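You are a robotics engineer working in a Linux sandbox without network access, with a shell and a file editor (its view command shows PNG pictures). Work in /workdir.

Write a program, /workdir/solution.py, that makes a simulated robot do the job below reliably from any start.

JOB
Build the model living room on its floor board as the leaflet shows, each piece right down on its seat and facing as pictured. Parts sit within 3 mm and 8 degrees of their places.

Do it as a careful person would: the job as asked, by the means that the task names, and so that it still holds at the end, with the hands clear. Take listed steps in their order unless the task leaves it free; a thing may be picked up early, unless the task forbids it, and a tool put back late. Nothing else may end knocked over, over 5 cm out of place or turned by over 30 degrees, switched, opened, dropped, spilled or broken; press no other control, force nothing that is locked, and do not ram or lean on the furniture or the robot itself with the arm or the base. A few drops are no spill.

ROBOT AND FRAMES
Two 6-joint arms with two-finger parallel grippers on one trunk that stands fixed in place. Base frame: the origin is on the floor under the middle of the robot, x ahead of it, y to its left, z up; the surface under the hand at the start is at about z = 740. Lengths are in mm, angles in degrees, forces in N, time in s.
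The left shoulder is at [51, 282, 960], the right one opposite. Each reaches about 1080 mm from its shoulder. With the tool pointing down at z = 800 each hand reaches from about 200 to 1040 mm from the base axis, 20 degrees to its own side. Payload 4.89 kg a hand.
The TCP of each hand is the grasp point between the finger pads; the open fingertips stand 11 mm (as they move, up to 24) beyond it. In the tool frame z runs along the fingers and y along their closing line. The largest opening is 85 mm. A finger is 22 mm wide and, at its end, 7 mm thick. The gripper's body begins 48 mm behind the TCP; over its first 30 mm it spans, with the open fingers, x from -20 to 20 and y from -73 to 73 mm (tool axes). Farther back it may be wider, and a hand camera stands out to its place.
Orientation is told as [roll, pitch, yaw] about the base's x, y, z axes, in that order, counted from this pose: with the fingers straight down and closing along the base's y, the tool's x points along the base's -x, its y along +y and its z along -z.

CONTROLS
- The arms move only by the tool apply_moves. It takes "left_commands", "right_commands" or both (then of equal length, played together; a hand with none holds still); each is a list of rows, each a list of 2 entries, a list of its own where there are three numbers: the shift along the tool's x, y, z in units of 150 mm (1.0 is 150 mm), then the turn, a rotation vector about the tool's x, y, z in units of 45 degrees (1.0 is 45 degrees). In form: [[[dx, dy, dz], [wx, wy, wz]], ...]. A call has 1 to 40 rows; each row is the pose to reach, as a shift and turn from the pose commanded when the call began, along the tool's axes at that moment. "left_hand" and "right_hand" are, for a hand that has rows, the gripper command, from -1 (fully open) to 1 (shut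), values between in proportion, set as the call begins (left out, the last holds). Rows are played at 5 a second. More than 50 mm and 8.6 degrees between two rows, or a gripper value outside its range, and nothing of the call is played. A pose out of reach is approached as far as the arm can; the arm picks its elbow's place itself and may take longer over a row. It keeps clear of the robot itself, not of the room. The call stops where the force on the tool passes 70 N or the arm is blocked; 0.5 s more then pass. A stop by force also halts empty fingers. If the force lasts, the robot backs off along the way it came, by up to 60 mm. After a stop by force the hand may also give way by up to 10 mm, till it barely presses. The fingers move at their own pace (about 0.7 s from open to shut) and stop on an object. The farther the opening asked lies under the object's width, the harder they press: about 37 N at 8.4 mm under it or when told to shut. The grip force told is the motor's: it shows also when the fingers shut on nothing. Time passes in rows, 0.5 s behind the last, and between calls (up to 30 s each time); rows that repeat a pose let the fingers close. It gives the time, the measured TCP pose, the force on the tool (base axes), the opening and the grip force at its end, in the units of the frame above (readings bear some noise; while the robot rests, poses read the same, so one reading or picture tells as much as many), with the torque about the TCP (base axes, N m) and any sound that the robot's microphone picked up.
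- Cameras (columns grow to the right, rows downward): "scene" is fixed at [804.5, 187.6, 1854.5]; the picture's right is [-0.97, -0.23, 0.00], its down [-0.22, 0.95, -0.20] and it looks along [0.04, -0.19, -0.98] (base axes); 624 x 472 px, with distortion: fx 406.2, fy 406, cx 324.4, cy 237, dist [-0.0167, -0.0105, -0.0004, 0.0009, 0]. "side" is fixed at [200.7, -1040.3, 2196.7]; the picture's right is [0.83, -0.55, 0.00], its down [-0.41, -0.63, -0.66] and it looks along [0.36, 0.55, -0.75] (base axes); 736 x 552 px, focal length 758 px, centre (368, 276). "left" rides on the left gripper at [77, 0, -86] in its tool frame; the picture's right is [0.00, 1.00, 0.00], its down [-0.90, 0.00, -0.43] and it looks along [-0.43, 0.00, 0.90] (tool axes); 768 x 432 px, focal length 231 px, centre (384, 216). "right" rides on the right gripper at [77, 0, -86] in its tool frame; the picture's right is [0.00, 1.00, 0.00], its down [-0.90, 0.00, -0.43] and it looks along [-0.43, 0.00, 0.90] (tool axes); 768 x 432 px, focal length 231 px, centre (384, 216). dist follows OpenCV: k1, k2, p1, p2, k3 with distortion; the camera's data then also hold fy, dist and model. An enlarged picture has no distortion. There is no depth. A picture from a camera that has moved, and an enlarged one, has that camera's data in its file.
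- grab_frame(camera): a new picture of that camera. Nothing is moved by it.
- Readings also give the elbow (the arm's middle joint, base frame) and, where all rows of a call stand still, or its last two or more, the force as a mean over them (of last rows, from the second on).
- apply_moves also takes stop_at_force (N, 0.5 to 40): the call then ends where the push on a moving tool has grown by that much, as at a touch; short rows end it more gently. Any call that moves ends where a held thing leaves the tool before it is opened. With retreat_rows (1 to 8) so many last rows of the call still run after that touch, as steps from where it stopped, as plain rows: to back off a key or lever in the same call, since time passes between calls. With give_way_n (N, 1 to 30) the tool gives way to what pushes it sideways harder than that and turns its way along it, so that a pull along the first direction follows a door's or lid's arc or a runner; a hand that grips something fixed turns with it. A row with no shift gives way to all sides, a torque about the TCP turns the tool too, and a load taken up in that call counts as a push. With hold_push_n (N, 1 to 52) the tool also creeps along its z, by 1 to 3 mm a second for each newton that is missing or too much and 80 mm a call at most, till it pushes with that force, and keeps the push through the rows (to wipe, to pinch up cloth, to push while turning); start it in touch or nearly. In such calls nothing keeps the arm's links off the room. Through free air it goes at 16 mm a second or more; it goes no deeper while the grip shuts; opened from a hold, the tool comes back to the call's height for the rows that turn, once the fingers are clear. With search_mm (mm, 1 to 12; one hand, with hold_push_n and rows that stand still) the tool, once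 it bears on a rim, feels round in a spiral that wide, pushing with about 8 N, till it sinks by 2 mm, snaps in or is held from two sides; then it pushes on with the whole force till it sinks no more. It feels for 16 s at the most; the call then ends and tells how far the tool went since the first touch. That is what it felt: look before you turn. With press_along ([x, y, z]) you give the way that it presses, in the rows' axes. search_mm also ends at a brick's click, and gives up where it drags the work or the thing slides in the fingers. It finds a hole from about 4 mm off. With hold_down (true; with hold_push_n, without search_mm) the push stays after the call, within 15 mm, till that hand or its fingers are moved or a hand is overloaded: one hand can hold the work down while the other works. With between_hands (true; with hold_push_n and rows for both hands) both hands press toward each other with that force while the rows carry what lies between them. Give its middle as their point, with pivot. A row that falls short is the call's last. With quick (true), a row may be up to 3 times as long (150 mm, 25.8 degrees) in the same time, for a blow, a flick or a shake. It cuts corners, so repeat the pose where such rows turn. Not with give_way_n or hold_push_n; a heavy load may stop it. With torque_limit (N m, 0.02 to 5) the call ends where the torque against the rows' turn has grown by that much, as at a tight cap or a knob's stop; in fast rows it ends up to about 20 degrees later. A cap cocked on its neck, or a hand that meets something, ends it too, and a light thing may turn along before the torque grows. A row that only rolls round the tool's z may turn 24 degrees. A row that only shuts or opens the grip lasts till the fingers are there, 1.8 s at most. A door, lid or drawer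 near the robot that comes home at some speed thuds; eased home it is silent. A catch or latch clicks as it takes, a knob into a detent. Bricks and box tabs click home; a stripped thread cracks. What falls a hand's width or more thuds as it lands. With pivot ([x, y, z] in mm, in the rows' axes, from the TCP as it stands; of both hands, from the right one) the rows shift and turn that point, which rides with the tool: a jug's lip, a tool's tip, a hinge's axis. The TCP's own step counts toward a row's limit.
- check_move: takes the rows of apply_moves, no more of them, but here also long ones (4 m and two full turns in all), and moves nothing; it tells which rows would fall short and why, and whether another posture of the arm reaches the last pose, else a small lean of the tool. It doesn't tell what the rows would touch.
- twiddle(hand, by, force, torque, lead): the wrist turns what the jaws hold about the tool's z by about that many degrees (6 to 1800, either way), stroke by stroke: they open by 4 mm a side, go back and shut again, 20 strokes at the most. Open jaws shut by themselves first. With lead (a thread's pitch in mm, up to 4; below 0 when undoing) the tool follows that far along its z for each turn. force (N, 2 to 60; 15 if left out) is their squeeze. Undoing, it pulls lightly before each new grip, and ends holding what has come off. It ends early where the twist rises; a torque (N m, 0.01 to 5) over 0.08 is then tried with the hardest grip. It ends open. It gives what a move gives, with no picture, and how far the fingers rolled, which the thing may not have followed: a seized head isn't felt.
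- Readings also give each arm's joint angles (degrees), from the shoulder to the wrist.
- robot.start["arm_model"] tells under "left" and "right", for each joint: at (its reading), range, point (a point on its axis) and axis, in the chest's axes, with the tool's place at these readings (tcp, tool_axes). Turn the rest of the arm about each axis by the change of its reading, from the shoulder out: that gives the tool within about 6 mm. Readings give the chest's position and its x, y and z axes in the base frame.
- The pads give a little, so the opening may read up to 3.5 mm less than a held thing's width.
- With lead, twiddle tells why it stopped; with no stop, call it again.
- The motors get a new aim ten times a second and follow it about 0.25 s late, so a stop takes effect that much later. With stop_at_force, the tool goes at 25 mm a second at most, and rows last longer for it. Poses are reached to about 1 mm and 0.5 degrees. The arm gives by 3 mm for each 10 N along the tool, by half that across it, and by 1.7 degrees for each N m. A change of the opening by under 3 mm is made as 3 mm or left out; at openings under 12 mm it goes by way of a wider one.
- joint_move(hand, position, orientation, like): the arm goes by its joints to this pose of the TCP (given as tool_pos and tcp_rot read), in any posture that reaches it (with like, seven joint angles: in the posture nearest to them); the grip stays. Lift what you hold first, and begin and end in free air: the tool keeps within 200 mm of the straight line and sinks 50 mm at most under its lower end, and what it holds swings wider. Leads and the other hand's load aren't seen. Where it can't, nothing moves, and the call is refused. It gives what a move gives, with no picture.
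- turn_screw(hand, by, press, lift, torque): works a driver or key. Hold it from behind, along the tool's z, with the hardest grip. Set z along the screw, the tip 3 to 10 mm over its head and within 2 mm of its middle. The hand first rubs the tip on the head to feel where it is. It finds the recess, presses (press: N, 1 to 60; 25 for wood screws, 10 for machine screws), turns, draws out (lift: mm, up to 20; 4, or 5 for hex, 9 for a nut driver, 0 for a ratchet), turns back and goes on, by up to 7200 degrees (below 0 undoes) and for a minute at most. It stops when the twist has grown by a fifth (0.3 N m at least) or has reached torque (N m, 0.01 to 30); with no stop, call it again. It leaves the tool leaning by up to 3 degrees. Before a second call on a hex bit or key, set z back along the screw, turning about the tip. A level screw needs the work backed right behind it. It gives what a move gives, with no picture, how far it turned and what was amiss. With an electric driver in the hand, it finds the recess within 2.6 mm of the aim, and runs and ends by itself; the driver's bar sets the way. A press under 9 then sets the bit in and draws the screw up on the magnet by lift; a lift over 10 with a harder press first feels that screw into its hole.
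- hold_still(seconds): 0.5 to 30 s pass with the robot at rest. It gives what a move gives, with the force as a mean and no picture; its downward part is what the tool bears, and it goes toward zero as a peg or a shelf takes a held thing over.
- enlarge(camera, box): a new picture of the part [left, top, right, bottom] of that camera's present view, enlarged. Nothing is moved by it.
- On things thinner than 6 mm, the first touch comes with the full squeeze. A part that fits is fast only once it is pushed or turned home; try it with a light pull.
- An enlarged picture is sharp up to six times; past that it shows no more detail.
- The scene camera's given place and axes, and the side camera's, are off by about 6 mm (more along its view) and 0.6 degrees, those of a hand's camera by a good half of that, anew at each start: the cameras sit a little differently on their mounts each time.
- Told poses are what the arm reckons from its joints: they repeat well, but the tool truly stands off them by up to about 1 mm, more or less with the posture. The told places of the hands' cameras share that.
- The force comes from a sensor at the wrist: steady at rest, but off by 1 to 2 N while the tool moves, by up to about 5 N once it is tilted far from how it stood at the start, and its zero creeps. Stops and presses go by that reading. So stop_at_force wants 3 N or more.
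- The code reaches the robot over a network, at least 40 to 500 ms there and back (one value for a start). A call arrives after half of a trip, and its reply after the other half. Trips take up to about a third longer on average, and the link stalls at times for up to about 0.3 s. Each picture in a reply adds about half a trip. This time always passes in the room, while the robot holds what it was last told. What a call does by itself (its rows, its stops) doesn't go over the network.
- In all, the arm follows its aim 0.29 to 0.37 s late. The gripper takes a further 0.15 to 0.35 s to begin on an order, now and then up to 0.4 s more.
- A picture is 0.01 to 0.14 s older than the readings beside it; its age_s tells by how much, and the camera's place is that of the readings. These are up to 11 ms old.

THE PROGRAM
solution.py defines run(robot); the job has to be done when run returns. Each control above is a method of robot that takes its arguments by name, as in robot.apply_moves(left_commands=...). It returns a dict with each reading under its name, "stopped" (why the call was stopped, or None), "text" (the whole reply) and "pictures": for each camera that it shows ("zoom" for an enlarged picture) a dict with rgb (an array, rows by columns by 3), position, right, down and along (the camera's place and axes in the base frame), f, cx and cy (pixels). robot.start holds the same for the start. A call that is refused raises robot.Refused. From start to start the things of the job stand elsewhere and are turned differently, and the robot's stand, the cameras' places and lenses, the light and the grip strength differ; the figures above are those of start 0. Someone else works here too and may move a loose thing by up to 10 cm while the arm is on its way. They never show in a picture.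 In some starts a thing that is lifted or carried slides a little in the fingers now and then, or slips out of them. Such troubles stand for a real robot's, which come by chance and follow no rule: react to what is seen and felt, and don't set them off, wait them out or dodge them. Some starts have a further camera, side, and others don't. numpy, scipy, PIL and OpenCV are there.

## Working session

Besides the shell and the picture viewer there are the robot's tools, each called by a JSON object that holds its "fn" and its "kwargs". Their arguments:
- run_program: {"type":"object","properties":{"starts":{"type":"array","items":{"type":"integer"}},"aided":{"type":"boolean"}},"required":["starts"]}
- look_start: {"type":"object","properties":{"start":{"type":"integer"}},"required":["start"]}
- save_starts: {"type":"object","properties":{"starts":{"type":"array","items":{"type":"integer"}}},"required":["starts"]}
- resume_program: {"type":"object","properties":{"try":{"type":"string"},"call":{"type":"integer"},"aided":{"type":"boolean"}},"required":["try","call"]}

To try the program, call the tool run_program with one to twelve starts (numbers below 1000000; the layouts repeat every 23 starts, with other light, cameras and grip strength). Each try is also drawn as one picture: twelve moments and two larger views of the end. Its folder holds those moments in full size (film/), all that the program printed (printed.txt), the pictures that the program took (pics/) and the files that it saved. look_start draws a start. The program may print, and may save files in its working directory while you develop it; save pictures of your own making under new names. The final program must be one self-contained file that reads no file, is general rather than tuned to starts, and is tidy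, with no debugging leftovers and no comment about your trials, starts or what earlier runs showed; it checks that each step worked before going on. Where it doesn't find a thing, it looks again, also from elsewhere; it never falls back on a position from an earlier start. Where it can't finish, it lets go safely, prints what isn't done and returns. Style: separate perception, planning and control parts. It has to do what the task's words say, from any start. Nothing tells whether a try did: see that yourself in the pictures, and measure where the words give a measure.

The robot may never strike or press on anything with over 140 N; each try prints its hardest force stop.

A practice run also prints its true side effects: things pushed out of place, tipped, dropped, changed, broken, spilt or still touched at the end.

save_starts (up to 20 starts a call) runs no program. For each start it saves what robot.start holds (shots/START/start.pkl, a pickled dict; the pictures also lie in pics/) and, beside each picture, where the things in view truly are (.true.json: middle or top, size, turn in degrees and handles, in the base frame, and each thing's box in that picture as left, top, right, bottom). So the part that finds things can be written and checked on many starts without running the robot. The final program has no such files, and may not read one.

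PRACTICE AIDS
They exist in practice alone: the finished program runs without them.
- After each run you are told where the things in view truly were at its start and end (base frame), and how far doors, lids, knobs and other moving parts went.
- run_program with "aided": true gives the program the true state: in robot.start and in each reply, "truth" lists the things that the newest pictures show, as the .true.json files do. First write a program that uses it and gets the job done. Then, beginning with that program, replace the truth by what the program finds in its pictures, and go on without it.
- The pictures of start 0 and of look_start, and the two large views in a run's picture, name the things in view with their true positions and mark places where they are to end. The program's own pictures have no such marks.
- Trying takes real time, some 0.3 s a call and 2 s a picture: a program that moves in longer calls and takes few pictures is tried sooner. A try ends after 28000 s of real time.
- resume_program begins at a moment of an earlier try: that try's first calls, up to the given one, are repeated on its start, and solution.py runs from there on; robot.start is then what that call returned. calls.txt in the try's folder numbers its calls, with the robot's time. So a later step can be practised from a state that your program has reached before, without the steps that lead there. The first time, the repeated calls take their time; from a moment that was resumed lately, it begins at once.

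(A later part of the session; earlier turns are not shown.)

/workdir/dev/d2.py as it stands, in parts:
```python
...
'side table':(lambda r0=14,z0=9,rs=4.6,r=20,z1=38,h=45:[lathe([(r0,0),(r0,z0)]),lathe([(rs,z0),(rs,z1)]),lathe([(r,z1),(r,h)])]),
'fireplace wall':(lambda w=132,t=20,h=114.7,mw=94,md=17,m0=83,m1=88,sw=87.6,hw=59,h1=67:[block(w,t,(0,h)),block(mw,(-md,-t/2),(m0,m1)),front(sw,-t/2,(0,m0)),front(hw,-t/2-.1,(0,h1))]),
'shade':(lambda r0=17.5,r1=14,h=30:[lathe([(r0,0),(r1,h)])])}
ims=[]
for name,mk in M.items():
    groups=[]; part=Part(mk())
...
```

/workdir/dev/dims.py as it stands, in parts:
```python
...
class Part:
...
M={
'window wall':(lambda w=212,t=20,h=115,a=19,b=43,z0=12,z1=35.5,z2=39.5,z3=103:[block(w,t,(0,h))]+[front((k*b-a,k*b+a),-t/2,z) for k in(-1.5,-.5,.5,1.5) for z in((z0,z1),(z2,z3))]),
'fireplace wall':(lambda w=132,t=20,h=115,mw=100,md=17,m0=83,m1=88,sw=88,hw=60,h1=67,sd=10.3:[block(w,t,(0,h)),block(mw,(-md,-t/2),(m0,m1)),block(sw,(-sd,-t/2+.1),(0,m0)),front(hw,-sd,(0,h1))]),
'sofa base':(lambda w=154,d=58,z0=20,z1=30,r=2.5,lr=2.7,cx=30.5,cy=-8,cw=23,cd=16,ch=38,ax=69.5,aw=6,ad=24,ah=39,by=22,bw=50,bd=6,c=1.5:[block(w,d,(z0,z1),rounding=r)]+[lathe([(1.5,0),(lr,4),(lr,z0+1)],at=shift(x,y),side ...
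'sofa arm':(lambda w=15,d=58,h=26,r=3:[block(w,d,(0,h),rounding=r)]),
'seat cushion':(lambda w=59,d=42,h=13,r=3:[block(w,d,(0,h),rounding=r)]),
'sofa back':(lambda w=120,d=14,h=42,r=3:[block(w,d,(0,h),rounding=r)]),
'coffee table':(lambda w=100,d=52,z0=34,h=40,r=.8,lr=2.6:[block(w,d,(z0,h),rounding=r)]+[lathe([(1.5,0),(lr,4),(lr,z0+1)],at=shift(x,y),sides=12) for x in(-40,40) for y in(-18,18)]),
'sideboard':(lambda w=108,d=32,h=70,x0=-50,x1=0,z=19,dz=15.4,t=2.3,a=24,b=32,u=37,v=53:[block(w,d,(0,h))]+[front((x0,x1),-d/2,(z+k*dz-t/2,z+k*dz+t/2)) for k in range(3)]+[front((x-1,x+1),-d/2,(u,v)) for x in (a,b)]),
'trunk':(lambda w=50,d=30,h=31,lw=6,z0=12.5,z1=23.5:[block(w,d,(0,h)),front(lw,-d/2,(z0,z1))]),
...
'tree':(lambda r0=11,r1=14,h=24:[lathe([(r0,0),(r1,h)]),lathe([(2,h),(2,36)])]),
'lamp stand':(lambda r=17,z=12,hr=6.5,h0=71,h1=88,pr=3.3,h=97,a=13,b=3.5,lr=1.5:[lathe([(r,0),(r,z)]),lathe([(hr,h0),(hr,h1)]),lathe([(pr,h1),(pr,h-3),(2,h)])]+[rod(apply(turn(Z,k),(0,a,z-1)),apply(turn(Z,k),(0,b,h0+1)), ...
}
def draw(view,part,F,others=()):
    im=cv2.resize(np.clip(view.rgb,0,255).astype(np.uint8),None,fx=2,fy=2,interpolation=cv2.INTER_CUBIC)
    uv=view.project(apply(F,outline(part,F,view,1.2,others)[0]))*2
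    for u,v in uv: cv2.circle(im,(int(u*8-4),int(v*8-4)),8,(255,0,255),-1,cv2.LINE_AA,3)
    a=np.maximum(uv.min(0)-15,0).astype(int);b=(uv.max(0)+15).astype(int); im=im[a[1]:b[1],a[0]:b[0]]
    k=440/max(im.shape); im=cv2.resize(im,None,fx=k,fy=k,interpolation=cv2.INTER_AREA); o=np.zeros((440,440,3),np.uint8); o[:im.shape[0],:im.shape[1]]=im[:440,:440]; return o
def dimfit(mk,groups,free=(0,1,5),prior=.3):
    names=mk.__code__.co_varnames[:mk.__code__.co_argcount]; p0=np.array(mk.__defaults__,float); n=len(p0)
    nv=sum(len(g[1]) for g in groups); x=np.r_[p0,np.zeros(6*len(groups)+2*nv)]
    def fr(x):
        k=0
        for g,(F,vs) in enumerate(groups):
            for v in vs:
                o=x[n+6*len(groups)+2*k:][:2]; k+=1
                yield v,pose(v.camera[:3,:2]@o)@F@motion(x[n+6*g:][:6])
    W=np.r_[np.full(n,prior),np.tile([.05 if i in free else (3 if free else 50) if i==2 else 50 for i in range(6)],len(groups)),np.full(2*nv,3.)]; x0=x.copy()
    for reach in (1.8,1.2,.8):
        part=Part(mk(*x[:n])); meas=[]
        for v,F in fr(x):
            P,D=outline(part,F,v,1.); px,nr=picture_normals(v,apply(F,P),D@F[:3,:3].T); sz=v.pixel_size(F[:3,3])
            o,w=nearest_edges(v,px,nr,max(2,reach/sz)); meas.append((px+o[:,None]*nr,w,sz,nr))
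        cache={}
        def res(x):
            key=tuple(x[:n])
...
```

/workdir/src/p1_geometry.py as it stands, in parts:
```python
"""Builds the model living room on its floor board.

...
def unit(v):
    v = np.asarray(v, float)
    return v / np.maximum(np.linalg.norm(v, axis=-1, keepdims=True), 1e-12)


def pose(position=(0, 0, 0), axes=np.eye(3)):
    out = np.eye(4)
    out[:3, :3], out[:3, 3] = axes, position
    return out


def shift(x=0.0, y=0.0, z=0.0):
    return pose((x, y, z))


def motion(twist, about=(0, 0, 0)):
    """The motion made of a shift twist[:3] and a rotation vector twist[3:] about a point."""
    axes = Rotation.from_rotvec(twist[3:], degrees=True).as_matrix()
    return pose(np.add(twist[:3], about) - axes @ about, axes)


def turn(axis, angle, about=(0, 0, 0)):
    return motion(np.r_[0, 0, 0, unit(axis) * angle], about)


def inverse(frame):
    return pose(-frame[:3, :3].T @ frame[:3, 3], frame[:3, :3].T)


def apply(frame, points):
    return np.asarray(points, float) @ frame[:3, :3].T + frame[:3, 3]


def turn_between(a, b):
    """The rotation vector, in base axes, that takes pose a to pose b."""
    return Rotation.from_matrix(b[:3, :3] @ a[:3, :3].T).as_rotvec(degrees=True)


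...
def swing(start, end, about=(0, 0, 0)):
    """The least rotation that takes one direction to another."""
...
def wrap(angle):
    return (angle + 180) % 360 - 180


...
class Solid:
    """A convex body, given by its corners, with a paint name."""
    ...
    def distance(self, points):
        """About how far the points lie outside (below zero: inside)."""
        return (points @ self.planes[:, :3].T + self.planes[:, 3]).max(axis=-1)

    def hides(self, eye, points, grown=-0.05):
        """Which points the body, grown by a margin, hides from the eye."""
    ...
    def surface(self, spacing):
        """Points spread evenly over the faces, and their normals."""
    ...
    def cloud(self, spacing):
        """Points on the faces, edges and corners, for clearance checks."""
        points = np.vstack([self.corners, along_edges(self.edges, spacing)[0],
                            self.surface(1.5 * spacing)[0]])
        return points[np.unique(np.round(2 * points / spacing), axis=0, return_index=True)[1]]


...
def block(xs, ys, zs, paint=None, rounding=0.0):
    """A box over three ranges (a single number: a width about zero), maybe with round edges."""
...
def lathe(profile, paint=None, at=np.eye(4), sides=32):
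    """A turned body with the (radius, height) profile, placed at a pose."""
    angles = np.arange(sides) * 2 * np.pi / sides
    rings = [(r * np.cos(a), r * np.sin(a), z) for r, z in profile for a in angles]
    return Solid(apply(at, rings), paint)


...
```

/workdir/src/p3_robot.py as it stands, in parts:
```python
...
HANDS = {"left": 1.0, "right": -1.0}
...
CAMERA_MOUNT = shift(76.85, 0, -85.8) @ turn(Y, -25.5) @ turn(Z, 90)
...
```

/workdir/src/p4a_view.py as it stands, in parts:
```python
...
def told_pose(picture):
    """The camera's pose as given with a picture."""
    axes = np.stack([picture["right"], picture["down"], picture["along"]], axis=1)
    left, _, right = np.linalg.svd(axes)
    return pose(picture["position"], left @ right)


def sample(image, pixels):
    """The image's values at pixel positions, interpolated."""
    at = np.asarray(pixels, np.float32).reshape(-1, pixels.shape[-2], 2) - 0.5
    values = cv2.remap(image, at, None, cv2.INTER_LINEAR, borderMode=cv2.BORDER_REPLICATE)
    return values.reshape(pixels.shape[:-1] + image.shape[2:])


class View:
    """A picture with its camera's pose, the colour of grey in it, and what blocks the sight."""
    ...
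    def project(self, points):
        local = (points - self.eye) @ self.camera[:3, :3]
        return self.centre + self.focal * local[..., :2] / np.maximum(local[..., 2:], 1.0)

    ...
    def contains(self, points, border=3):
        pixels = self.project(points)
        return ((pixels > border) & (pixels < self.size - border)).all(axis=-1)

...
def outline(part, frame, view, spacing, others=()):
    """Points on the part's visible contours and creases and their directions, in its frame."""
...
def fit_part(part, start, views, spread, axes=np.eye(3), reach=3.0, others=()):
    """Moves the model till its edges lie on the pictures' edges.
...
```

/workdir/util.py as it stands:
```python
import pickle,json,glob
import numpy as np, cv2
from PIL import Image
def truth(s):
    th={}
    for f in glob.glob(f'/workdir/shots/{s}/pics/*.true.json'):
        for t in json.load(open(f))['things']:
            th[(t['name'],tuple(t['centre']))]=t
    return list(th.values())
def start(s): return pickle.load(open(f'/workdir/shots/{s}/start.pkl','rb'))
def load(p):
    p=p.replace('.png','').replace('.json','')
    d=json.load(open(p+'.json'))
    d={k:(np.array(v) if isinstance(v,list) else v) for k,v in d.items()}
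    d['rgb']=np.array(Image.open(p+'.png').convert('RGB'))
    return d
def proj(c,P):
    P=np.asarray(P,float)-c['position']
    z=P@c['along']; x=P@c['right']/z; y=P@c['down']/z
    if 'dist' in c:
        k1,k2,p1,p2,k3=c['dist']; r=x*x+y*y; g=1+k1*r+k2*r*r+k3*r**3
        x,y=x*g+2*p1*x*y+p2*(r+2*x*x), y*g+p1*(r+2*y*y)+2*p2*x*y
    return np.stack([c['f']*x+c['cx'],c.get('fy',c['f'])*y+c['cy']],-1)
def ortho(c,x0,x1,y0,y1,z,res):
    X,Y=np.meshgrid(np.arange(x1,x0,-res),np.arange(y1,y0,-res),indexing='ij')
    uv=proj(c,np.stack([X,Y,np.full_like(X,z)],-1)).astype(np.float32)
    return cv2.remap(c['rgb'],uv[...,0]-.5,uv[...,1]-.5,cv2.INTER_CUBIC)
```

View /workdir/tmp/a.png

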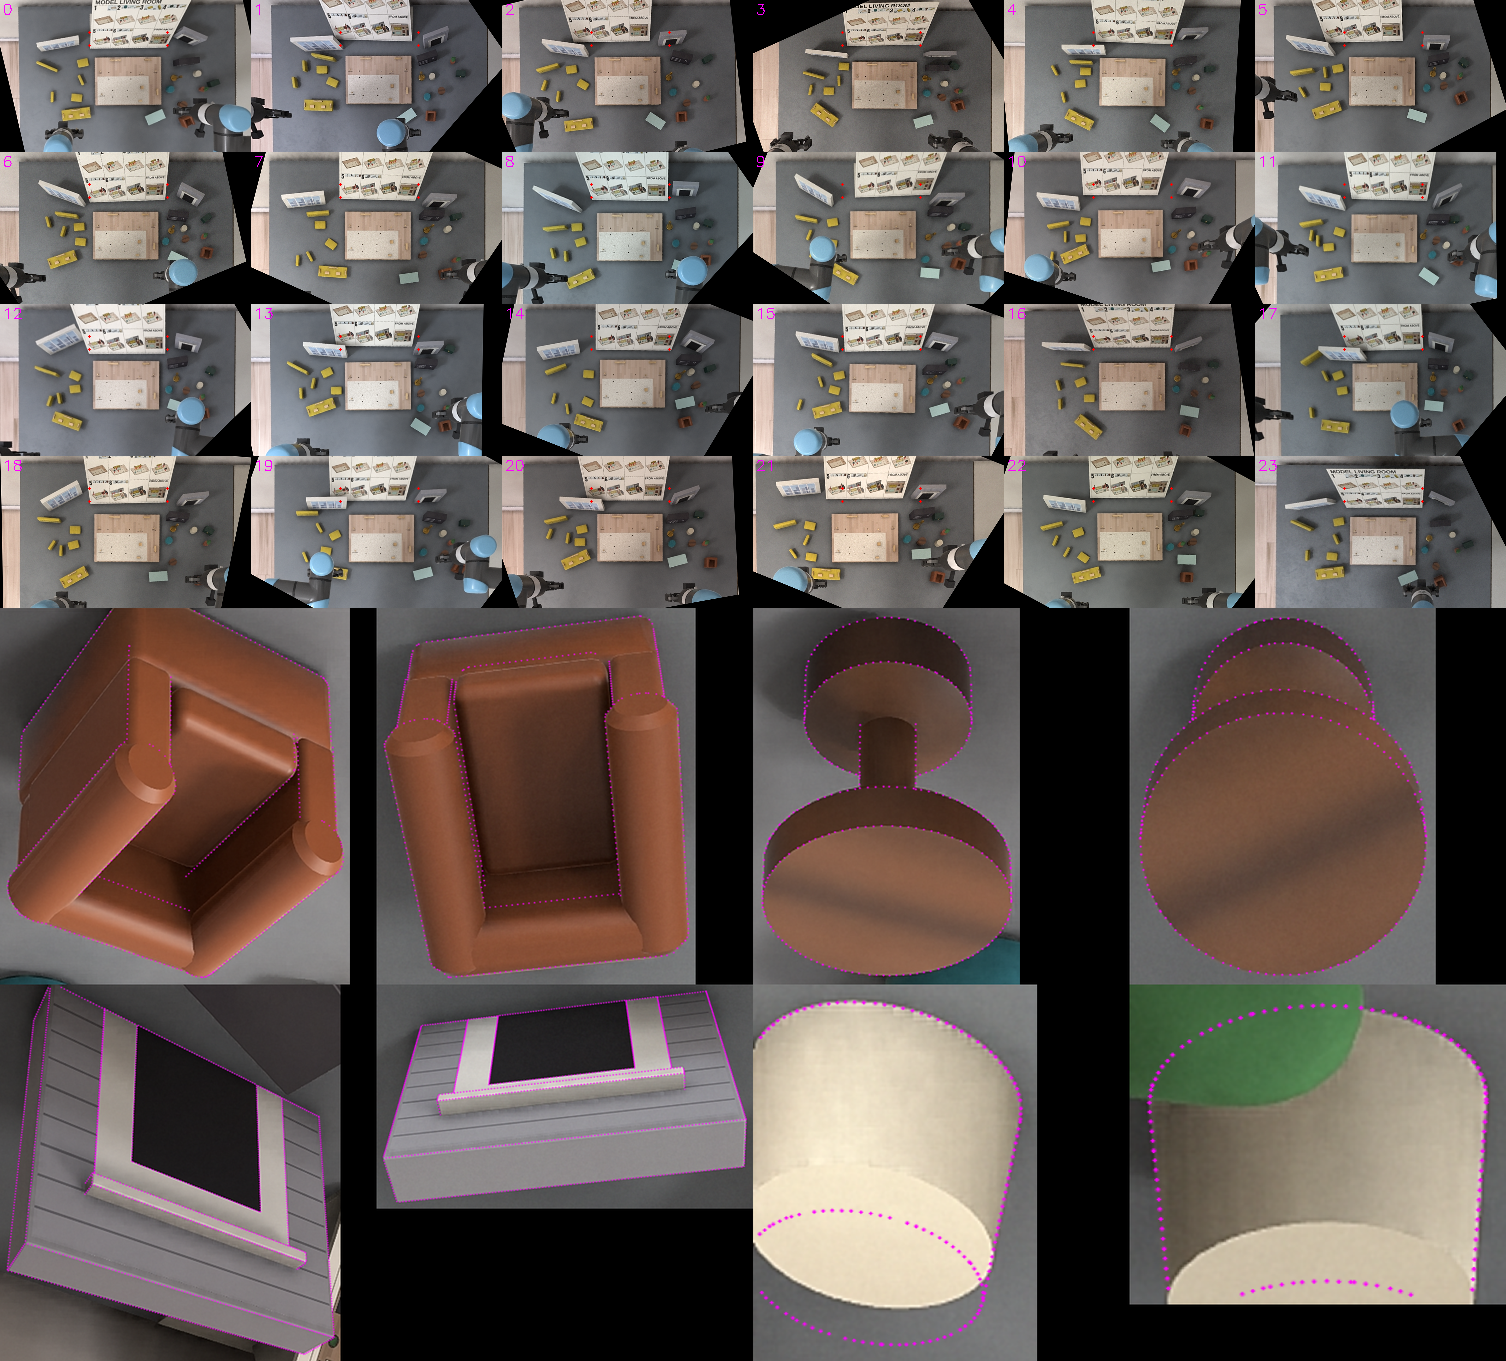

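```bash
cd /workdir && sed -i "s/r0=17.5,r1=14,h=30/r0=18,r1=15.5,h=24/; s/^for name,mk in M.items():/for name,mk in list(M.items())[3:]:/; s/^Image.fromarray.*/Image.fromarray(np.hstack(ims)).save('tmp\/b.png')/" dev/d2.py && python3 dev/d2.py | tail -1 && cat > dev/d3.py <<'E'
from dims import *
import util
L4=pickle.load(open('tmp/cams4.pkl','rb')); L4=[c if isinstance(c,dict) else c[-1] for c in L4]
ims=[np.array(Image.open('tmp/b.png'))[:,:440]]
mk=lambda w=424,h=300,a=25,t=3:[Solid(apply(turn(X,-a),block(w,(0,t),(0,h)).corners))]
sc=[util.load('runs/003_start4/pics/001_zoom.png')]; V=[View(c,told_pose(L4[24])) for c in sc]+[View(L4[i],told_pose(L4[i])) for i in (4,6,8,16,18,20)]
part=Part(mk()); F=shift(1085,-82,740)@turn(Z,-90)
for r in (20,8,4): f=fit_part(part,F,V,[10,10,.01,.01,5,3],reach=r); F=f.pose
print(F[:3,3],Rotation.from_matrix(F[:3,:3]).as_euler('xyz',degrees=True),f.support); ims+=[draw(V[0],part,F),draw(V[3],part,F)]
mk=lambda w=260,d=360,h=19,x0=-122,x1=25,y0=-112,y1=168:[block(w,d,(-h,0)),block((x0,x1),(y0,y1),(0,.1))]
V=[View(c,told_pose(c)) for c in L4[1:24:2]+L4[24:25]]
part,fs=dimfit(mk,[(shift(864.5,-74.5,759)@motion([.05,0,.2,.07,-.1,.08]),V)],free=()); ims.append(draw(fs[1][0],part,fs[1][1]))
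# fingers
raw=pickle.load(open('runs/004_start4/log.pkl','rb'))
sets=[[(raw[i][0],raw[i][1],raw[i][2],L4[i]) for i in range(1,24,2)]]
for s in (2,18): sets.append([(a[0],a[2],a[3],b[3]) for a,b in zip(pickle.load(open(f'runs/009_start{s}/log.pkl','rb')),pickle.load(open(f'tmp/close{s}.pkl','rb'))) if a[1]=='cal'])
mk=lambda w=22,g=42.7,t=7,tip=11:[block(w,(s*g,s*(g+t)),(tip-38,tip)) for s in(-1,1)]
part=Part(mk()); groups=[]
for S in sets:
    for h in HANDS:
        E=[e for e in S if e[0]==h]; mount=CAMERA_MOUNT@inverse(told_pose(E[0][2]))@told_pose(E[0][3])
        # split world offset from mount correction
        A=np.vstack([np.c_[told_pose(e[2])[:3,:3],np.eye(3)] for e in E]); b=np.concatenate([np.array(e[3]['position'])-e[2]['position'] for e in E]); t=np.linalg.lstsq(A,b)[0][:3]
        mount[:3,3]=apply(CAMERA_MOUNT,t)
        V=[View(e[3],mount) for e in E][:3]; f=fit_part(part,np.eye(4),V,[3,3,3,.01,.01,.01]); print(h,t,f.pose[:3,3],round(f.support,2),'bias',np.mean([np.array(e[2]['position'])-(e[1]@CAMERA_MOUNT)[:3,3] for e in E],0),np.mean([turn_between(e[1]@CAMERA_MOUNT,told_pose(e[2])) for e in E],0)); groups.append((f.pose,V))
part,fs=dimfit(mk,groups,free=(0,1,2))
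def big(v,part,F):
    im=cv2.resize((255*(v.rgb/255)**.6).astype(np.uint8),None,fx=3,fy=3,interpolation=cv2.INTER_CUBIC); uv=v.project(apply(F,outline(part,F,v,1.2)[0]))*3
    for a,b in uv: cv2.circle(im,(int(a*8-4),int(b*8-4)),8,(255,0,255),-1,cv2.LINE_AA,3)
    return [im[-440:,170:610],im[-440:,1420:1860]]
ims+=big(fs[7][0],part,fs[7][1])+big(fs[-1][0],part,fs[-1][1])
Image.fromarray(np.vstack([np.hstack(ims[i:i+4]) for i in range(0,8,4)])).save('tmp/a.png')
E
python3 dev/d3.py
```

```text
shade   r0=17.97 r1=16.02 h=24.05 | dz [-0.02  0.11] res 0.037
[1084.87  -84.72  746.13] [ -4.98  -0.05 -91.47] 0.42449238578680204Traceback (most recent call last):
  File "/workdir/dev/d3.py", line 9, in <module>
    print(F[:3,3],Rotation.from_matrix(F[:3,:3]).as_euler('xyz',degrees=True),f.support); ims+=[draw(V[0],part,F),draw(V[3],part,F)]
                                                                                                                  ~~~~^^^^^^^^^^^^^
  File "/workdir/dev/dims.py", line 32, in draw
    a=np.maximum(uv.min(0)-15,0).astype(int);b=(uv.max(0)+15).astype(int); im=im[a[1]:b[1],a[0]:b[0]]
                 ~~~~~~^^^
    return umr_minimum(a, axis, None, out, keepdims, initial, where)
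ValueError: zero-size array to reduction operation minimum which has no identity
```

```bash
cd /workdir && sed -i "s/draw(V\[3\],part,F)/draw(V[2],part,F)/" dev/d3.py && python3 dev/d3.py
```

```text
[1084.87  -84.72  746.13] [ -4.98  -0.05 -91.47] 0.42449238578680204
   w=260.23 d=360.45 h=18.36 x0=-121.91 x1=26.24 y0=-111.92 y1=167.82 | dz [-0.02] res 0.062
left [-1.91 -0.4   0.29] [-0.25 -0.06  0.8 ] 0.83 bias [ 0.15 -0.3  -0.28] [ 0.01 -0.06  0.05]
right [ 2.22  1.44 -8.38] [-0.37  0.14  0.57] 0.82 bias [-1.    0.29 -0.06] [ 0.01 -0.04  0.08]
left [0.68 0.55 1.24] [0. 0. 0.] 0.0 bias [-0.28 -0.03 -0.37] [0.04 0.08 0.01]
right [0.44 2.19 3.12] [0. 0. 0.] 0.0 bias [ 0.45  0.38 -0.18] [0.01 0.07 0.06]
left [-1.01  0.3  -0.55] [0. 0. 0.] 0.0 bias [-0.28  0.05 -0.33] [ 0.07 -0.09  0.01]
right [1.42 1.21 3.2 ] [0. 0. 0.] 0.0 bias [-0.86  0.36  0.  ] [ 0.09 -0.13 -0.07]Traceback (most recent call last):
  File "/workdir/dev/d3.py", line 26, in <module>
    part,fs=dimfit(mk,groups,free=(0,1,2))
            ~~~~~~^^^^^^^^^^^^^^^^^^^^^^^^
  File "/workdir/dev/dims.py", line 48, in dimfit
    o,w=nearest_edges(v,px,nr,max(2,reach/sz)); meas.append((px+o[:,None]*nr,w,sz,nr))
        ~~~~~~~~~~~~~^^^^^^^^^^^^^^^^^^^^^^^^^
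  File "<string>", line 121, in nearest_edges
  File "<string>", line 121, in <genexpr>
  File "<string>", line 20, in sample
cv2.error: OpenCV(4.12.0) /io/opencv/modules/imgproc/src/imgwarp.cpp:1703: error: (-215:Assertion failed) !_map1.empty() in function 'remap'
```

```bash
cd /workdir && sed -i "s/^for S in sets:/for S in sets[:1]:/; s/big(fs\[7\]\[0\],part,fs\[7\]\[1\])/big(fs[0][0],part,fs[0][1])/" dev/d3.py && python3 dev/d3.py | tail -1
```

```text
   w=23.83 g=42.22 t=4.94 tip=10.91 | dz [-1.79 -1.6 ] res 0.102
```

View /workdir/tmp/a.png

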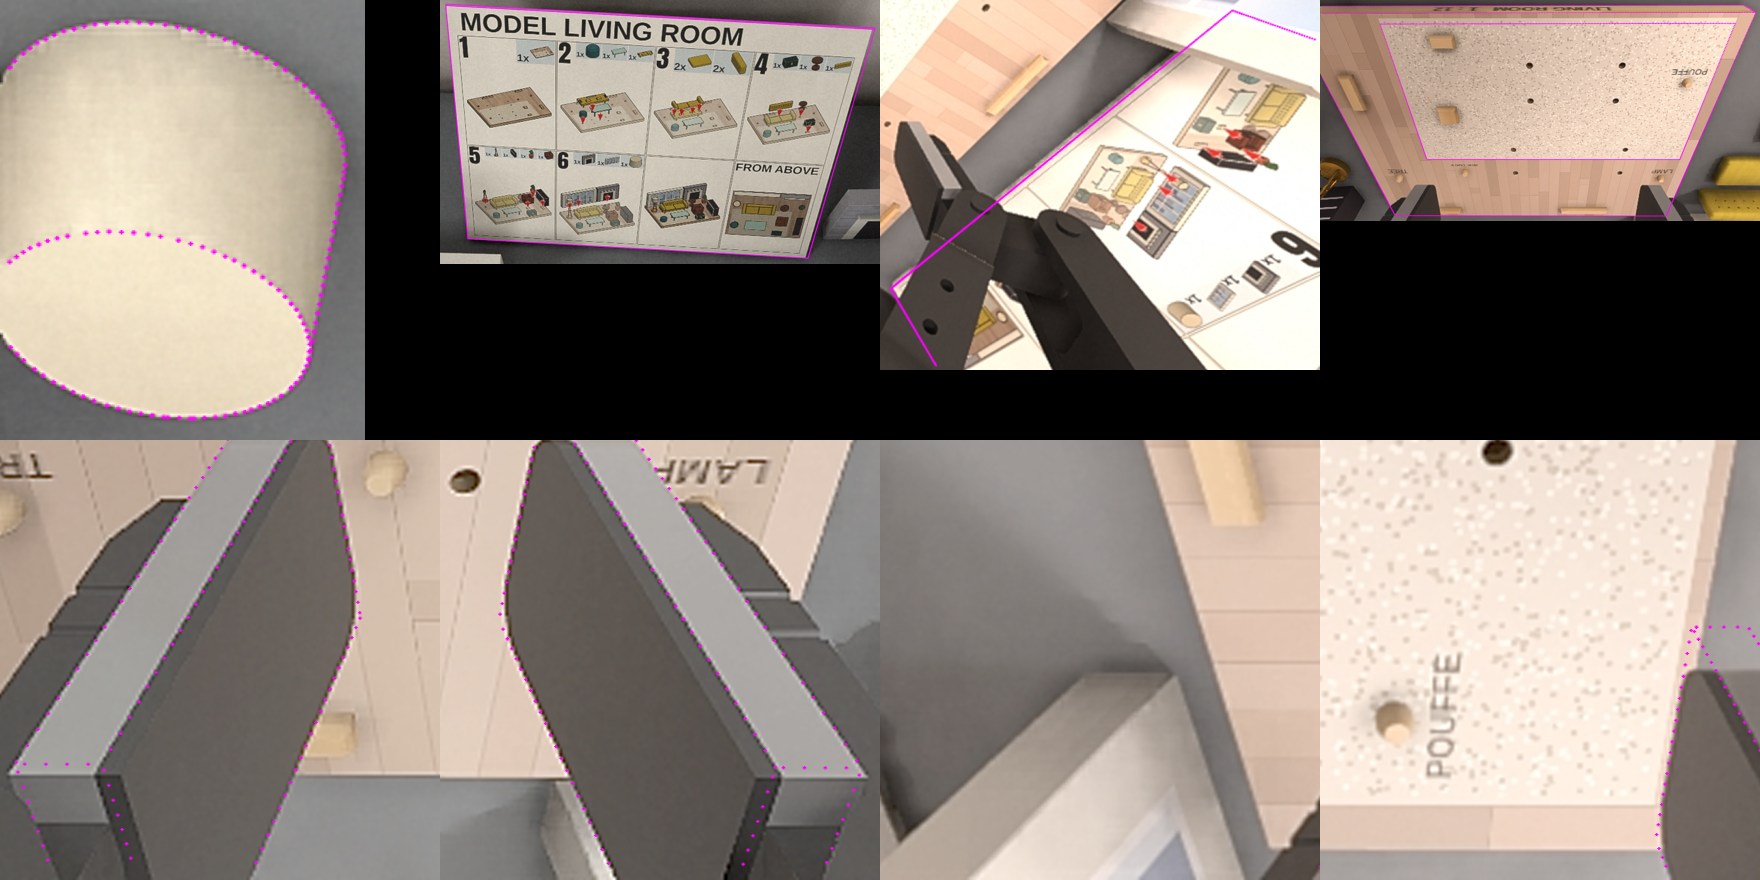

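```bash
cd /workdir && python3 - <<'E'
s=open('dev/d3.py').read()
s=s.replace("mk=lambda w=22,g=42.7,t=7,tip=11:[block(w,(s*g,s*(g+t)),(tip-38,tip)) for s in(-1,1)]","mk=lambda g=42.7,p=1.3,t=7.4,l=37.5:[block(22,(s*(g+a),s*(g+b)),(11-l,11)) for s in(-1,1) for a,b in ((0,p),(p,t))]").replace("x0=-122","x0=-126")
open('dev/d3.py','w').write(s)
E
sed -i 's/(3 if free else 50) if i==2 else 50/(3 if free else 50) if i==2 else 50/' dev/dims.py; python3 dev/d3.py | tail -4
```

```text
   w=260.23 d=360.44 h=18.43 x0=-126.23 x1=26.24 y0=-111.91 y1=167.82 | dz [-0.01] res 0.053
left [-1.91 -0.4   0.29] [ 0.25 -0.09  0.08] 0.75 bias [ 0.15 -0.3  -0.28] [ 0.01 -0.06  0.05]
right [ 2.22  1.44 -8.38] [ 0.03  0.15 -0.11] 0.75 bias [-1.    0.29 -0.06] [ 0.01 -0.04  0.08]
   g=42.88 p=1.55 t=6.63 l=37.52 | dz [0.52 0.56] res 0.024
```

```bash
cd /workdir && cat > src/p2_kit.py <<'E'


# ======================================================================================
# The kit and its leaflet
# ======================================================================================

class Paint(namedtuple("Paint", "hue hue_play strength brightness")):
    """A colour as ranges of hue, strength and brightness, all taken against the table's grey."""

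    def likeness(self, bright, red, yellow):
        cos, sin = float(np.cos(np.radians(self.hue))), float(np.sin(np.radians(self.hue)))
        along, aside = red * cos + yellow * sin, np.abs(yellow * cos - red * sin)
        aside = np.maximum(aside - np.abs(along) * float(np.radians(self.hue_play)) - 0.02, 0)
        tint = aside ** 2 + (along - np.clip(along, *self.strength)) ** 2
        light = np.log(bright / np.clip(bright, *self.brightness))
        return 1 / (1 + tint / 0.04 ** 2 + (light / 0.12) ** 2)


PAINTS = {
}


class Part:
    """A rigid thing. Its origin is the middle of its underside and its front is toward -y.

    marks are what tells its front, clamps the (solid, axes) across which it can be gripped,
    and turns the number of ways round that it looks the same (0: it is round).
    """

    def __init__(self, name, solids, clamps=(), marks=(), turns=1, shapeless=()):
        self.name, self.turns, self.marks = name, turns, list(marks)
        self.solids = [*solids, *shapeless]
        self.clamps = [(self.solids[index], axes) for index, axes in clamps]
        self.edges = np.vstack([solid.edges for solid in [*solids, *marks]])
        self.edge_sides = np.vstack([solid.edge_sides for solid in [*solids, *marks]])
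        self.sharp = np.vecdot(self.edge_sides[:, 0], self.edge_sides[:, 1]) < 0.5
        self.hull = Solid(np.vstack([solid.corners for solid in self.solids]))
        self.middle, self.radius = self.hull.middle, self.hull.radius
        self.size = np.ptp(self.hull.corners, axis=0)
        self.volume = sum(solid.volume for solid in self.solids)
        self.balance = sum(solid.volume * solid.middle for solid in self.solids) / self.volume
        spacing = np.clip(self.radius / 20, 4, 12)
        self.cloud = np.vstack([solid.cloud(min(spacing, solid.radius / 4))
                                for solid in self.solids])
        skins = [(*solid.surface(self.radius / 14), solid.paint) for solid in self.solids + self.marks]
        self.skin, self.skin_normals = (np.vstack([skin[k] for skin in skins]) for k in (0, 1))
        self.skin_paints = np.concatenate([[skin[2]] * len(skin[0]) for skin in skins])

    def shows(self, eye, points):
        """Which of its own points the part neither hides nor has in a joint."""
        hidden, touching = np.zeros(len(points), bool), 0
        for solid in self.solids + self.marks:
            if solid.radius > 5:
                hidden |= solid.hides(eye, points)
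            if solid.volume > 1500:
                touching = touching + (solid.distance(points) < 0.12)
        return ~hidden & (touching < 2)

    def likes(self, frame, step=30):
        """The poses in which it looks as it does in this one."""
        count = self.turns or 360 // step
        return [frame @ turn(Z, 360 * k / count) for k in range(count)]


def tenon(x, y, width, depth, height, foot=0.0):
    shaft = block(width, depth, (0, 0.6 * height)).corners
    top = block(width - 2.8, depth - 2.8, (0, height)).corners
    return Solid(np.vstack([shaft, top]) + (x, y, foot), "wood")


def peg(x, y):
    return lathe([(3.8, 0), (3.8, 2.9), (2.4, 6)], "wood", shift(x, y), 16)


def legs(x, y, radius, height, paint):
    return [lathe([(1.5, 0), (radius, 4), (radius, height)], paint, shift(a, b), 12)
            for a in (-x, x) for b in (-y, y)]


def patch(xs, y, zs, paint):
    return block(xs, (y - 0.2, y), zs, paint)


def bolster(start, end):
    length = np.linalg.norm(np.subtract(end, start))
    profile = [(5.1, 0), (6.86, 1.8), (6.86, length - 1.8), (5.1, length)]
    return lathe(profile, "leather", pose(start) @ swing(Z, np.subtract(end, start)), 24)


SOFA_DECK = 32.0
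SOFA_BASE = Part("sofa base", [
    block(154, 58, (21.2, SOFA_DECK), "yellow", 2.5), *legs(60, 18, 2.9, 22, "walnut"),
    *(tenon(x, -7.5, 24, 16, 6.3, SOFA_DECK) for x in (-30.3, 30.3)),
    *(tenon(x, 0, 6, 24, 6.3, SOFA_DECK) for x in (-69.2, 69.2)),
    tenon(0, 21.9, 50, 6, 6.3, SOFA_DECK)], [(0, "y")])
CUSHION = Part("seat cushion", [block(59, 42, (0, 12.9), "yellow", 3.3)], [(0, "xyz")], turns=2)
SOFA_ARM = Part("sofa arm", [block(15, 58, (0, 25.8), "yellow", 3.7)], [(0, "xyz")], turns=2)
SOFA_BACK = Part("sofa back", [block(120.2, 14, (0, 41.7), "yellow", 3.2)], [(0, "yz")], [
    rod((x, -7, z), (x, -7.2, z), 1.5, "button") for x in range(-48, 49, 12) for z in (21, 31)])
COFFEE_TABLE = Part("coffee table", [
    block(100, 52, (34, 40), "mint", 1.0), *legs(40, 18, 2.6, 35, "grey")], [(0, "y")], turns=2)
POUFFE = Part("pouffe", [
    lathe([(18.4, 0), (20, 1.5), (20, 25.6), (15.9, 30.7)], "teal")], [(0, "o")], turns=0)
SIDE_TABLE = Part("side table", [
    lathe([(20, 37.8), (20, 44.9)], "walnut"), lathe([(4.65, 8.9), (4.65, 37.8)], "walnut"),
    lathe([(14, 0), (14, 8.9)], "walnut")], [(0, "o")], turns=0)
TRUNK = Part("trunk", [block(49.7, 29.7, (0, 30.3), "dark green")], [(0, "xyz")],
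             [patch(5.7, -14.85, (12.5, 23.3), "brass")])
SIDEBOARD = Part("sideboard", [block(107.8, 31.8, (0, 69.6), "charcoal")], [(0, "yz")], [
    *(patch((-49.8, 0.2), -15.9, (z - 1.2, z + 1.2), "white") for z in (19.4, 34.8, 50.2)),
    *(patch((x - 1, x + 1), -15.9, (37.8, 53.9), "white") for x in (23.3, 31.1))])
ARMCHAIR = Part("armchair", [
    *(bolster((x, -26.25, 45.75), (x, 25.4, 45.75)) for x in (-21.15, 21.15)),
    bolster((-25.9, 20.85, 45.75), (25.9, 20.85, 45.75)),
    *(block((16 * side, 25.9 * side), (-25.1, 27.2), (18, 45.75), "leather") for side in (-1, 1)),
    block(51.8, (17.4, 27.2), (18, 45.75), "leather"),
    block(31, (-24.5, 20), (17, 31), "leather", 3.0),
    block(51.8, (-26.25, 27.3), (0, 20.8), "leather", 2.5)], [(0, "x")])
TREE = Part("tree", [
    lathe([(11, 0), (14, 25.9)], "clay"), rod((0, 0, 25.9), (0, 0, 36), 2, "walnut")], [(0, "o")],
    turns=0, shapeless=[lathe([(6, 38), (11, 44), (11, 57), (5, 63.5)], "leaf", sides=12)])
LAMP_STAND = Part("lamp stand", [
    lathe([(6.5, 71.9), (6.5, 88)], "brass"), lathe([(17, 0), (17, 9.1)], "brass"),
    lathe([(3.45, 88), (3.45, 94), (2, 97)], "brass", sides=16),
    *(rod(apply(turn(Z, a), (0, 13.2, 8.1)), apply(turn(Z, a), (0, 3.2, 72.9)), 1.5, "brass")
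      for a in (0, 120, 240))], [(0, "o")], turns=3)
LAMP_SHADE = Part("lamp shade", [lathe([(18, 0), (16, 24)], "cream")], [(0, "o")], turns=0)
WINDOW_WALL = Part("window wall", [block(212, 20, (0, 114.6), "white")], [(0, "y")], [
    patch((x - 19, x + 19), -10, zs, "glass")
    for x in (-63.9, -21.3, 21.3, 63.9) for zs in ((12.3, 36.4), (39.3, 103.5))])
FIREPLACE_WALL = Part("fireplace wall", [
    block(131.8, 19.7, (0, 114.6), "grey"), block(93.9, (-16.6, -9.85), (83.8, 88.6), "white")],
    [(0, "y")], [patch(87.5, -9.85, (0, 83.8), "white"), patch(59, -9.95, (0, 66.9), "soot")])

BOARD_HEIGHT = 19.0
HOLES = np.array([(x, y, BOARD_HEIGHT) for xs, ys in (((-86, -50), (5, 85)), ((12, 48), (-15, 105)))
                  for x in xs for y in ys])
BOARD_STUDS = [peg(-70, 145), peg(55, 153), peg(45, -72), peg(55, -150),
               tenon(-35, -75, 17.2, 17.2, 7.2), tenon(-108, -65, 9.8, 19.8, 6.1),
               tenon(-60, -157, 35.4, 11.4, 7.6), tenon(115, 69, 7.3, 59.3, 10),
               tenon(115, -108, 7.3, 39.2, 10)]
BOARD = Part("floor board", [
    block(260.2, 360.3, (0, BOARD_HEIGHT), "wood"),
    *(Solid(stud.corners + BOARD_HEIGHT * Z, "wood") for stud in BOARD_STUDS)], marks=[
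    block((-126.2, 26.2), (-111.9, 167.8), (BOARD_HEIGHT, BOARD_HEIGHT + 0.12), "rug"),
    *(rod(hole, hole + 0.13 * Z, 3.1, "soot") for hole in HOLES)])
LEAFLET = Part("leaflet", [
    Solid(apply(turn(X, -30), block(424, (0, 3), (4, 307)).corners), "paper")])

Seat = namedtuple("Seat", "part on pose")


def on_board(part, x, y, facing=-90, sunk=0.0):
    return Seat(part, BOARD, shift(x, y, BOARD_HEIGHT - sunk) @ turn(Z, facing))


def on_sofa(part, x, y):
    return Seat(part, SOFA_BASE, shift(x, y, SOFA_DECK))


# The leaflet's steps after the first, which is the board itself.
STEPS = [
    [on_board(POUFFE, -70, 145), on_board(COFFEE_TABLE, -68, 45, sunk=8.0),
     on_board(SOFA_BASE, 30, 45, sunk=8.0)],
    [on_sofa(CUSHION, 30.3, -7.5), on_sofa(CUSHION, -30.3, -7.5),
     on_sofa(SOFA_ARM, 69.2, 0), on_sofa(SOFA_ARM, -69.2, 0)],
    [on_board(TRUNK, -108, -65), on_board(SIDE_TABLE, 45, -72), on_sofa(SOFA_BACK, 0, 21.9)],
    [on_board(LAMP_STAND, 55, 153), on_board(SIDEBOARD, -60, -157, 180),
     on_board(TREE, 55, -150), on_board(ARMCHAIR, -35, -75, 180)],
    [on_board(FIREPLACE_WALL, 115, -108), on_board(WINDOW_WALL, 115, 69),
     Seat(LAMP_SHADE, LAMP_STAND, shift(z=88))],
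]
E
cat > build.py <<'E'
import glob,sys
def text(): return ''.join(open(f).read() for f in sorted(glob.glob('/workdir/src/p*.py')))
if __name__=='__main__':
    t=text(); open('/workdir/dev/sol.py','w').write(t)
    if len(sys.argv)>1:
        open('/workdir/solution.py','w').write(t+''.join('\n'+open(f).read() for f in sys.argv[1:] if f!='final'))
E
python3 build.py && cat > dev/dv.py <<'E'
import sys,pickle,time,os; sys.path.insert(0,'/workdir'); sys.path.insert(0,'/workdir/dev')
os.environ['OPENBLAS_NUM_THREADS']='1'
from sol import *
import sol,util
from PIL import Image
np.set_printoptions(precision=2,suppress=True,linewidth=170)
PARTS={s.part.name:s.part for st in STEPS for s in st}
def tposes(s): return [(PARTS[t['name'][6:]],pose(t['centre'][:2]+[740])@turn(Z,t['yaw'])@shift(0,3.4*('fire' in t['name'])-.7*('chair' in t['name']))) for t in util.truth(s)]
def overlay(view,items,k=2,gamma=.8,sp=1.5,crop=False):
    im=view.rgb*(255/np.percentile(view.rgb,99.5)); im=cv2.resize((255*(np.clip(im,0,255)/255)**gamma).astype(np.uint8),None,fx=k,fy=k,interpolation=cv2.INTER_CUBIC); al=[]
    for n,(part,F) in enumerate(items):
        uv=view.project(apply(F,outline(part,F,view,sp)[0]))*k; al.append(uv)
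        for u,v in uv: cv2.circle(im,(int(u*8-4),int(v*8-4)),6,(255,0,255),-1,cv2.LINE_AA,3)
    if crop and len(al[0]):
        uv=al[0]; a=np.maximum(uv.min(0)-20*k,0).astype(int);b=(uv.max(0)+20*k).astype(int); im=im[a[1]:b[1],a[0]:b[0]]
    return im
def sheet(ims,cols,w,h=None,out='/workdir/tmp/a.png'):
    h=h or w; W=np.zeros((h*((len(ims)+cols-1)//cols),w*cols,3),np.uint8)
    for i,im in enumerate(ims):
        k=min(w/im.shape[1],h/im.shape[0]); im=cv2.resize(im,None,fx=k,fy=k,interpolation=cv2.INTER_AREA if k<1 else cv2.INTER_CUBIC)[:h,:w]; W[i//cols*h:,i%cols*w:][:im.shape[0],:im.shape[1]]=im
    Image.fromarray(W).save(out)
E
cat > dev/c1.py <<'E'
from dv import *
data={}
for s in range(26):
    c=util.start(s)['pictures']['scene']; K=np.array([[c['f'],0,c['cx']-.5],[0,c.get('fy',c['f']),c['cy']-.5],[0,0,1]])
    c['rgb']=cv2.undistort(c['rgb'],K,np.array(c['dist'])); C=told_pose(c); v=View(c,C); B=shift(865,-75,740)
    best=max((fit_part(BOARD,shift(a,b)@B,[v],[10,10,5,.01,.01,1],reach=12) for a in (-14,0,14) for b in(-14,0,14)),key=lambda f:f.support)
    C=B@inverse(best.pose)@C; v=View(c,C)
    g=np.array([(x,y,740.) for x in range(560,1060,15) for y in range(-600,500,15) if abs(x-865)>140 or abs(y+75)>190]); g=g[v.contains(g)]; col=sample(v.rgb,v.project(g)); grey=np.median(col,0)
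    print(s,best.pose[:3,3]-B[:3,3],round(best.support,2),grey,np.percentile(col.mean(1),[20,80])/grey.mean()) if s%4==0 else 0
    v=View(c,C,grey/100)
    for p,F in tposes(s)+[(BOARD,B),(LEAFLET,shift(1090,-80,740)@turn(Z,-90))]:
        F=fit_part(p,F,[v],[3,3,.01,.01,.01,1],reach=6).pose
        eye=apply(inverse(F),v.eye); m=(np.vecdot(unit(eye-p.skin),p.skin_normals)>.25)&p.shows(eye,p.skin)&v.contains(apply(F,p.skin))
        if m.any():
            for pa,x in zip(p.skin_paints[m],sample(v.rgb,v.project(apply(F,p.skin[m])))): data.setdefault((str(pa),p.name[:8],'scene'),[]).append(x)
for s in (2,18):
    for h,k,T,c in pickle.load(open(f'tmp/close{s}.pkl','rb')):
        if 'model' not in k: continue
        px=c['rgb'].reshape(-1,3).astype(float); ch=px/px.sum(1,keepdims=True).clip(1); ok=np.abs(ch-1/3).max(1)<.03
        v=View(c,told_pose(c),np.median(px[ok],0)/100)
        for p,F in tposes(s)+[(LAMP_SHADE,shift(*{2:(856.2,-441),18:(912.6,-446.8)}[s],740))]:
            if ('model '+p.name!=k and p!=LAMP_SHADE): continue
            eye=apply(inverse(F),v.eye); m=(np.vecdot(unit(eye-p.skin),p.skin_normals)>.25)&p.shows(eye,p.skin)&v.contains(apply(F,p.skin))
            if m.any():
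                for pa,x in zip(p.skin_paints[m],sample(v.rgb,v.project(apply(F,p.skin[m])))): data.setdefault((str(pa),p.name[:8],'hand'),[]).append(x)
for k in sorted(data):
    if k[0]=='yellow' and k[1]!='sofa bac': continue
    o=np.array(data[k])@OPPONENT.T; b=o[:,0]/.51+8; r,y=o[:,1]/b,o[:,2]/b; h=np.degrees(np.arctan2(np.median(y),np.median(r))); q=[15,50,85]
    print(*k,len(o),'hue',(h+np.percentile(wrap(np.degrees(np.arctan2(y,r))-h),q)).astype(int),'s',np.percentile(np.hypot(r,y),q),'b',np.percentile(b,q).astype(int))
E
time python3 dev/c1.py
```

```text
0 [11.78  6.64  9.23] 0.82 [97.63 99.   98.61] [0.77 1.34]
4 [ 4.4  -0.41  3.82] 0.85 [96.77 97.48 93.7 ] [0.8  1.32]
8 [-12.16  -0.21   0.21] 0.83 [ 90.67 100.07 101.28] [0.75 1.29]
12 [6.74 5.95 9.27] 0.76 [ 99.62 101.99 102.58] [0.79 1.27]
16 [ 5.14 -1.93  4.79] 0.83 [86.78 84.27 80.81] [0.77 1.32]
20 [ 7.73  1.03 -3.6 ] 0.84 [89.11 85.84 83.53] [0.8  1.35]
24 [ -4.56 -11.13  -7.08] 0.82 [93.   93.38 90.88] [0.83 1.31]
brass lamp sta hand 886 hue [61 64 67] s [0.53 0.82 0.93] b [ 69  95 127]
brass lamp sta scene 3144 hue [61 63 64] s [0.42 0.67 0.84] b [61 74 87]
brass trunk hand 67 hue [ 71  72 162] s [0.2  0.48 0.56] b [ 46 117 154]
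brass trunk scene 165 hue [ 83  92 108] s [0.14 0.19 0.22] b [66 82 99]
button sofa bac hand 216 hue [73 75 76] s [0.75 0.82 0.89] b [ 80  96 115]
button sofa bac scene 610 hue [75 76 77] s [0.66 0.75 0.81] b [106 124 139]
charcoal sideboar hand 2985 hue [-36 -11  17] s [0.05 0.08 0.1 ] b [58 69 87]
charcoal sideboar scene 11380 hue [-54 -30  -5] s [0.06 0.08 0.1 ] b [43 53 61]
clay tree hand 1046 hue [39 40 41] s [0.62 0.74 0.83] b [ 73 102 114]
clay tree scene 2665 hue [37 39 48] s [0.41 0.62 0.74] b [71 83 90]
cream lamp sha hand 4505 hue [62 65 68] s [0.17 0.18 0.21] b [108 171 200]
dark green trunk hand 3554 hue [169 175 183] s [0.15 0.18 0.26] b [45 64 74]
dark green trunk scene 13676 hue [-185 -173 -162] s [0.12 0.18 0.24] b [40 53 59]
glass window w hand 886 hue [-122 -110  -93] s [0.06 0.14 0.19] b [ 96 125 172]
glass window w scene 3580 hue [-115 -108  -97] s [0.08 0.13 0.18] b [146 183 201]
grey coffee t hand 115 hue [-183 -119  -90] s [0.02 0.04 0.11] b [ 76  94 111]
grey coffee t scene 56 hue [-169 -153 -134] s [0.05 0.08 0.1 ] b [62 75 96]
grey fireplac hand 1325 hue [-65 -23  32] s [0.02 0.03 0.04] b [120 152 169]
grey fireplac scene 6279 hue [-71 -50 -15] s [0.03 0.04 0.06] b [102 129 139]
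leaf tree hand 661 hue [145 148 150] s [0.34 0.5  0.52] b [65 81 95]
leaf tree scene 3110 hue [104 148 153] s [0.18 0.36 0.46] b [64 74 82]
leather armchair hand 3986 hue [41 43 44] s [0.61 0.78 0.88] b [48 71 90]
leather armchair scene 13740 hue [38 41 43] s [0.35 0.68 0.8 ] b [47 66 83]
mint coffee t hand 1903 hue [173 178 183] s [0.09 0.1  0.11] b [189 194 198]
mint coffee t scene 7805 hue [-167 -162 -154] s [0.1  0.11 0.12] b [158 176 191]
paper leaflet scene 9520 hue [41 52 61] s [0.05 0.07 0.14] b [125 208 235]
rug floor bo scene 4250 hue [47 52 56] s [0.09 0.1  0.12] b [176 206 225]
soot fireplac hand 495 hue [-39  -7  21] s [0.03 0.05 0.07] b [34 40 46]
soot fireplac scene 2170 hue [-67 -21  33] s [0.03 0.05 0.08] b [29 34 49]
soot floor bo scene 416 hue [47 52 57] s [0.12 0.19 0.34] b [ 80 115 159]
teal pouffe hand 4427 hue [-150 -148 -146] s [0.45 0.59 0.67] b [ 73 102 114]
teal pouffe scene 16618 hue [-147 -144 -143] s [0.3  0.56 0.66] b [72 85 94]
walnut side tab hand 2995 hue [44 46 47] s [0.38 0.5  0.57] b [54 80 92]
walnut side tab scene 9425 hue [42 44 46] s [0.3  0.46 0.53] b [59 71 79]
walnut sofa bas hand 12 hue [57 58 62] s [0.37 0.4  0.44] b [62 73 91]
walnut tree hand 32 hue [ 43  45 145] s [0.5  0.71 0.85] b [46 67 75]
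walnut tree scene 28 hue [46 52 66] s [0.48 0.62 0.76] b [58 73 77]
white fireplac hand 496 hue [56 64 72] s [0.04 0.05 0.08] b [145 194 230]
white fireplac scene 1910 hue [ 2 32 48] s [0.03 0.04 0.05] b [116 145 179]
white sideboar hand 120 hue [-108  -16   23] s [0.01 0.03 0.11] b [ 63 122 252]
white sideboar scene 380 hue [-56 -40 -25] s [0.05 0.06 0.07] b [63 75 95]
white window w hand 993 hue [14 56 69] s [0.04 0.07 0.09] b [112 144 193]
white window w scene 4738 hue [-78  41  53] s [0.02 0.05 0.07] b [157 208 225]
wood floor bo scene 5650 hue [45 48 50] s [0.22 0.25 0.29] b [140 165 181]
wood sofa bas hand 348 hue [59 60 63] s [0.41 0.48 0.6 ] b [104 151 170]
wood sofa bas scene 1420 hue [59 65 69] s [0.38 0.49 0.63] b [124 163 194]
yellow sofa bac hand 1803 hue [74 76 77] s [0.68 0.8  0.84] b [ 86 118 142]
yellow sofa bac scene 6092 hue [75 76 77] s [0.49 0.69 0.77] b [105 133 156]
real	0m23.236s
user	0m22.685s
sys	0m0.596s
```

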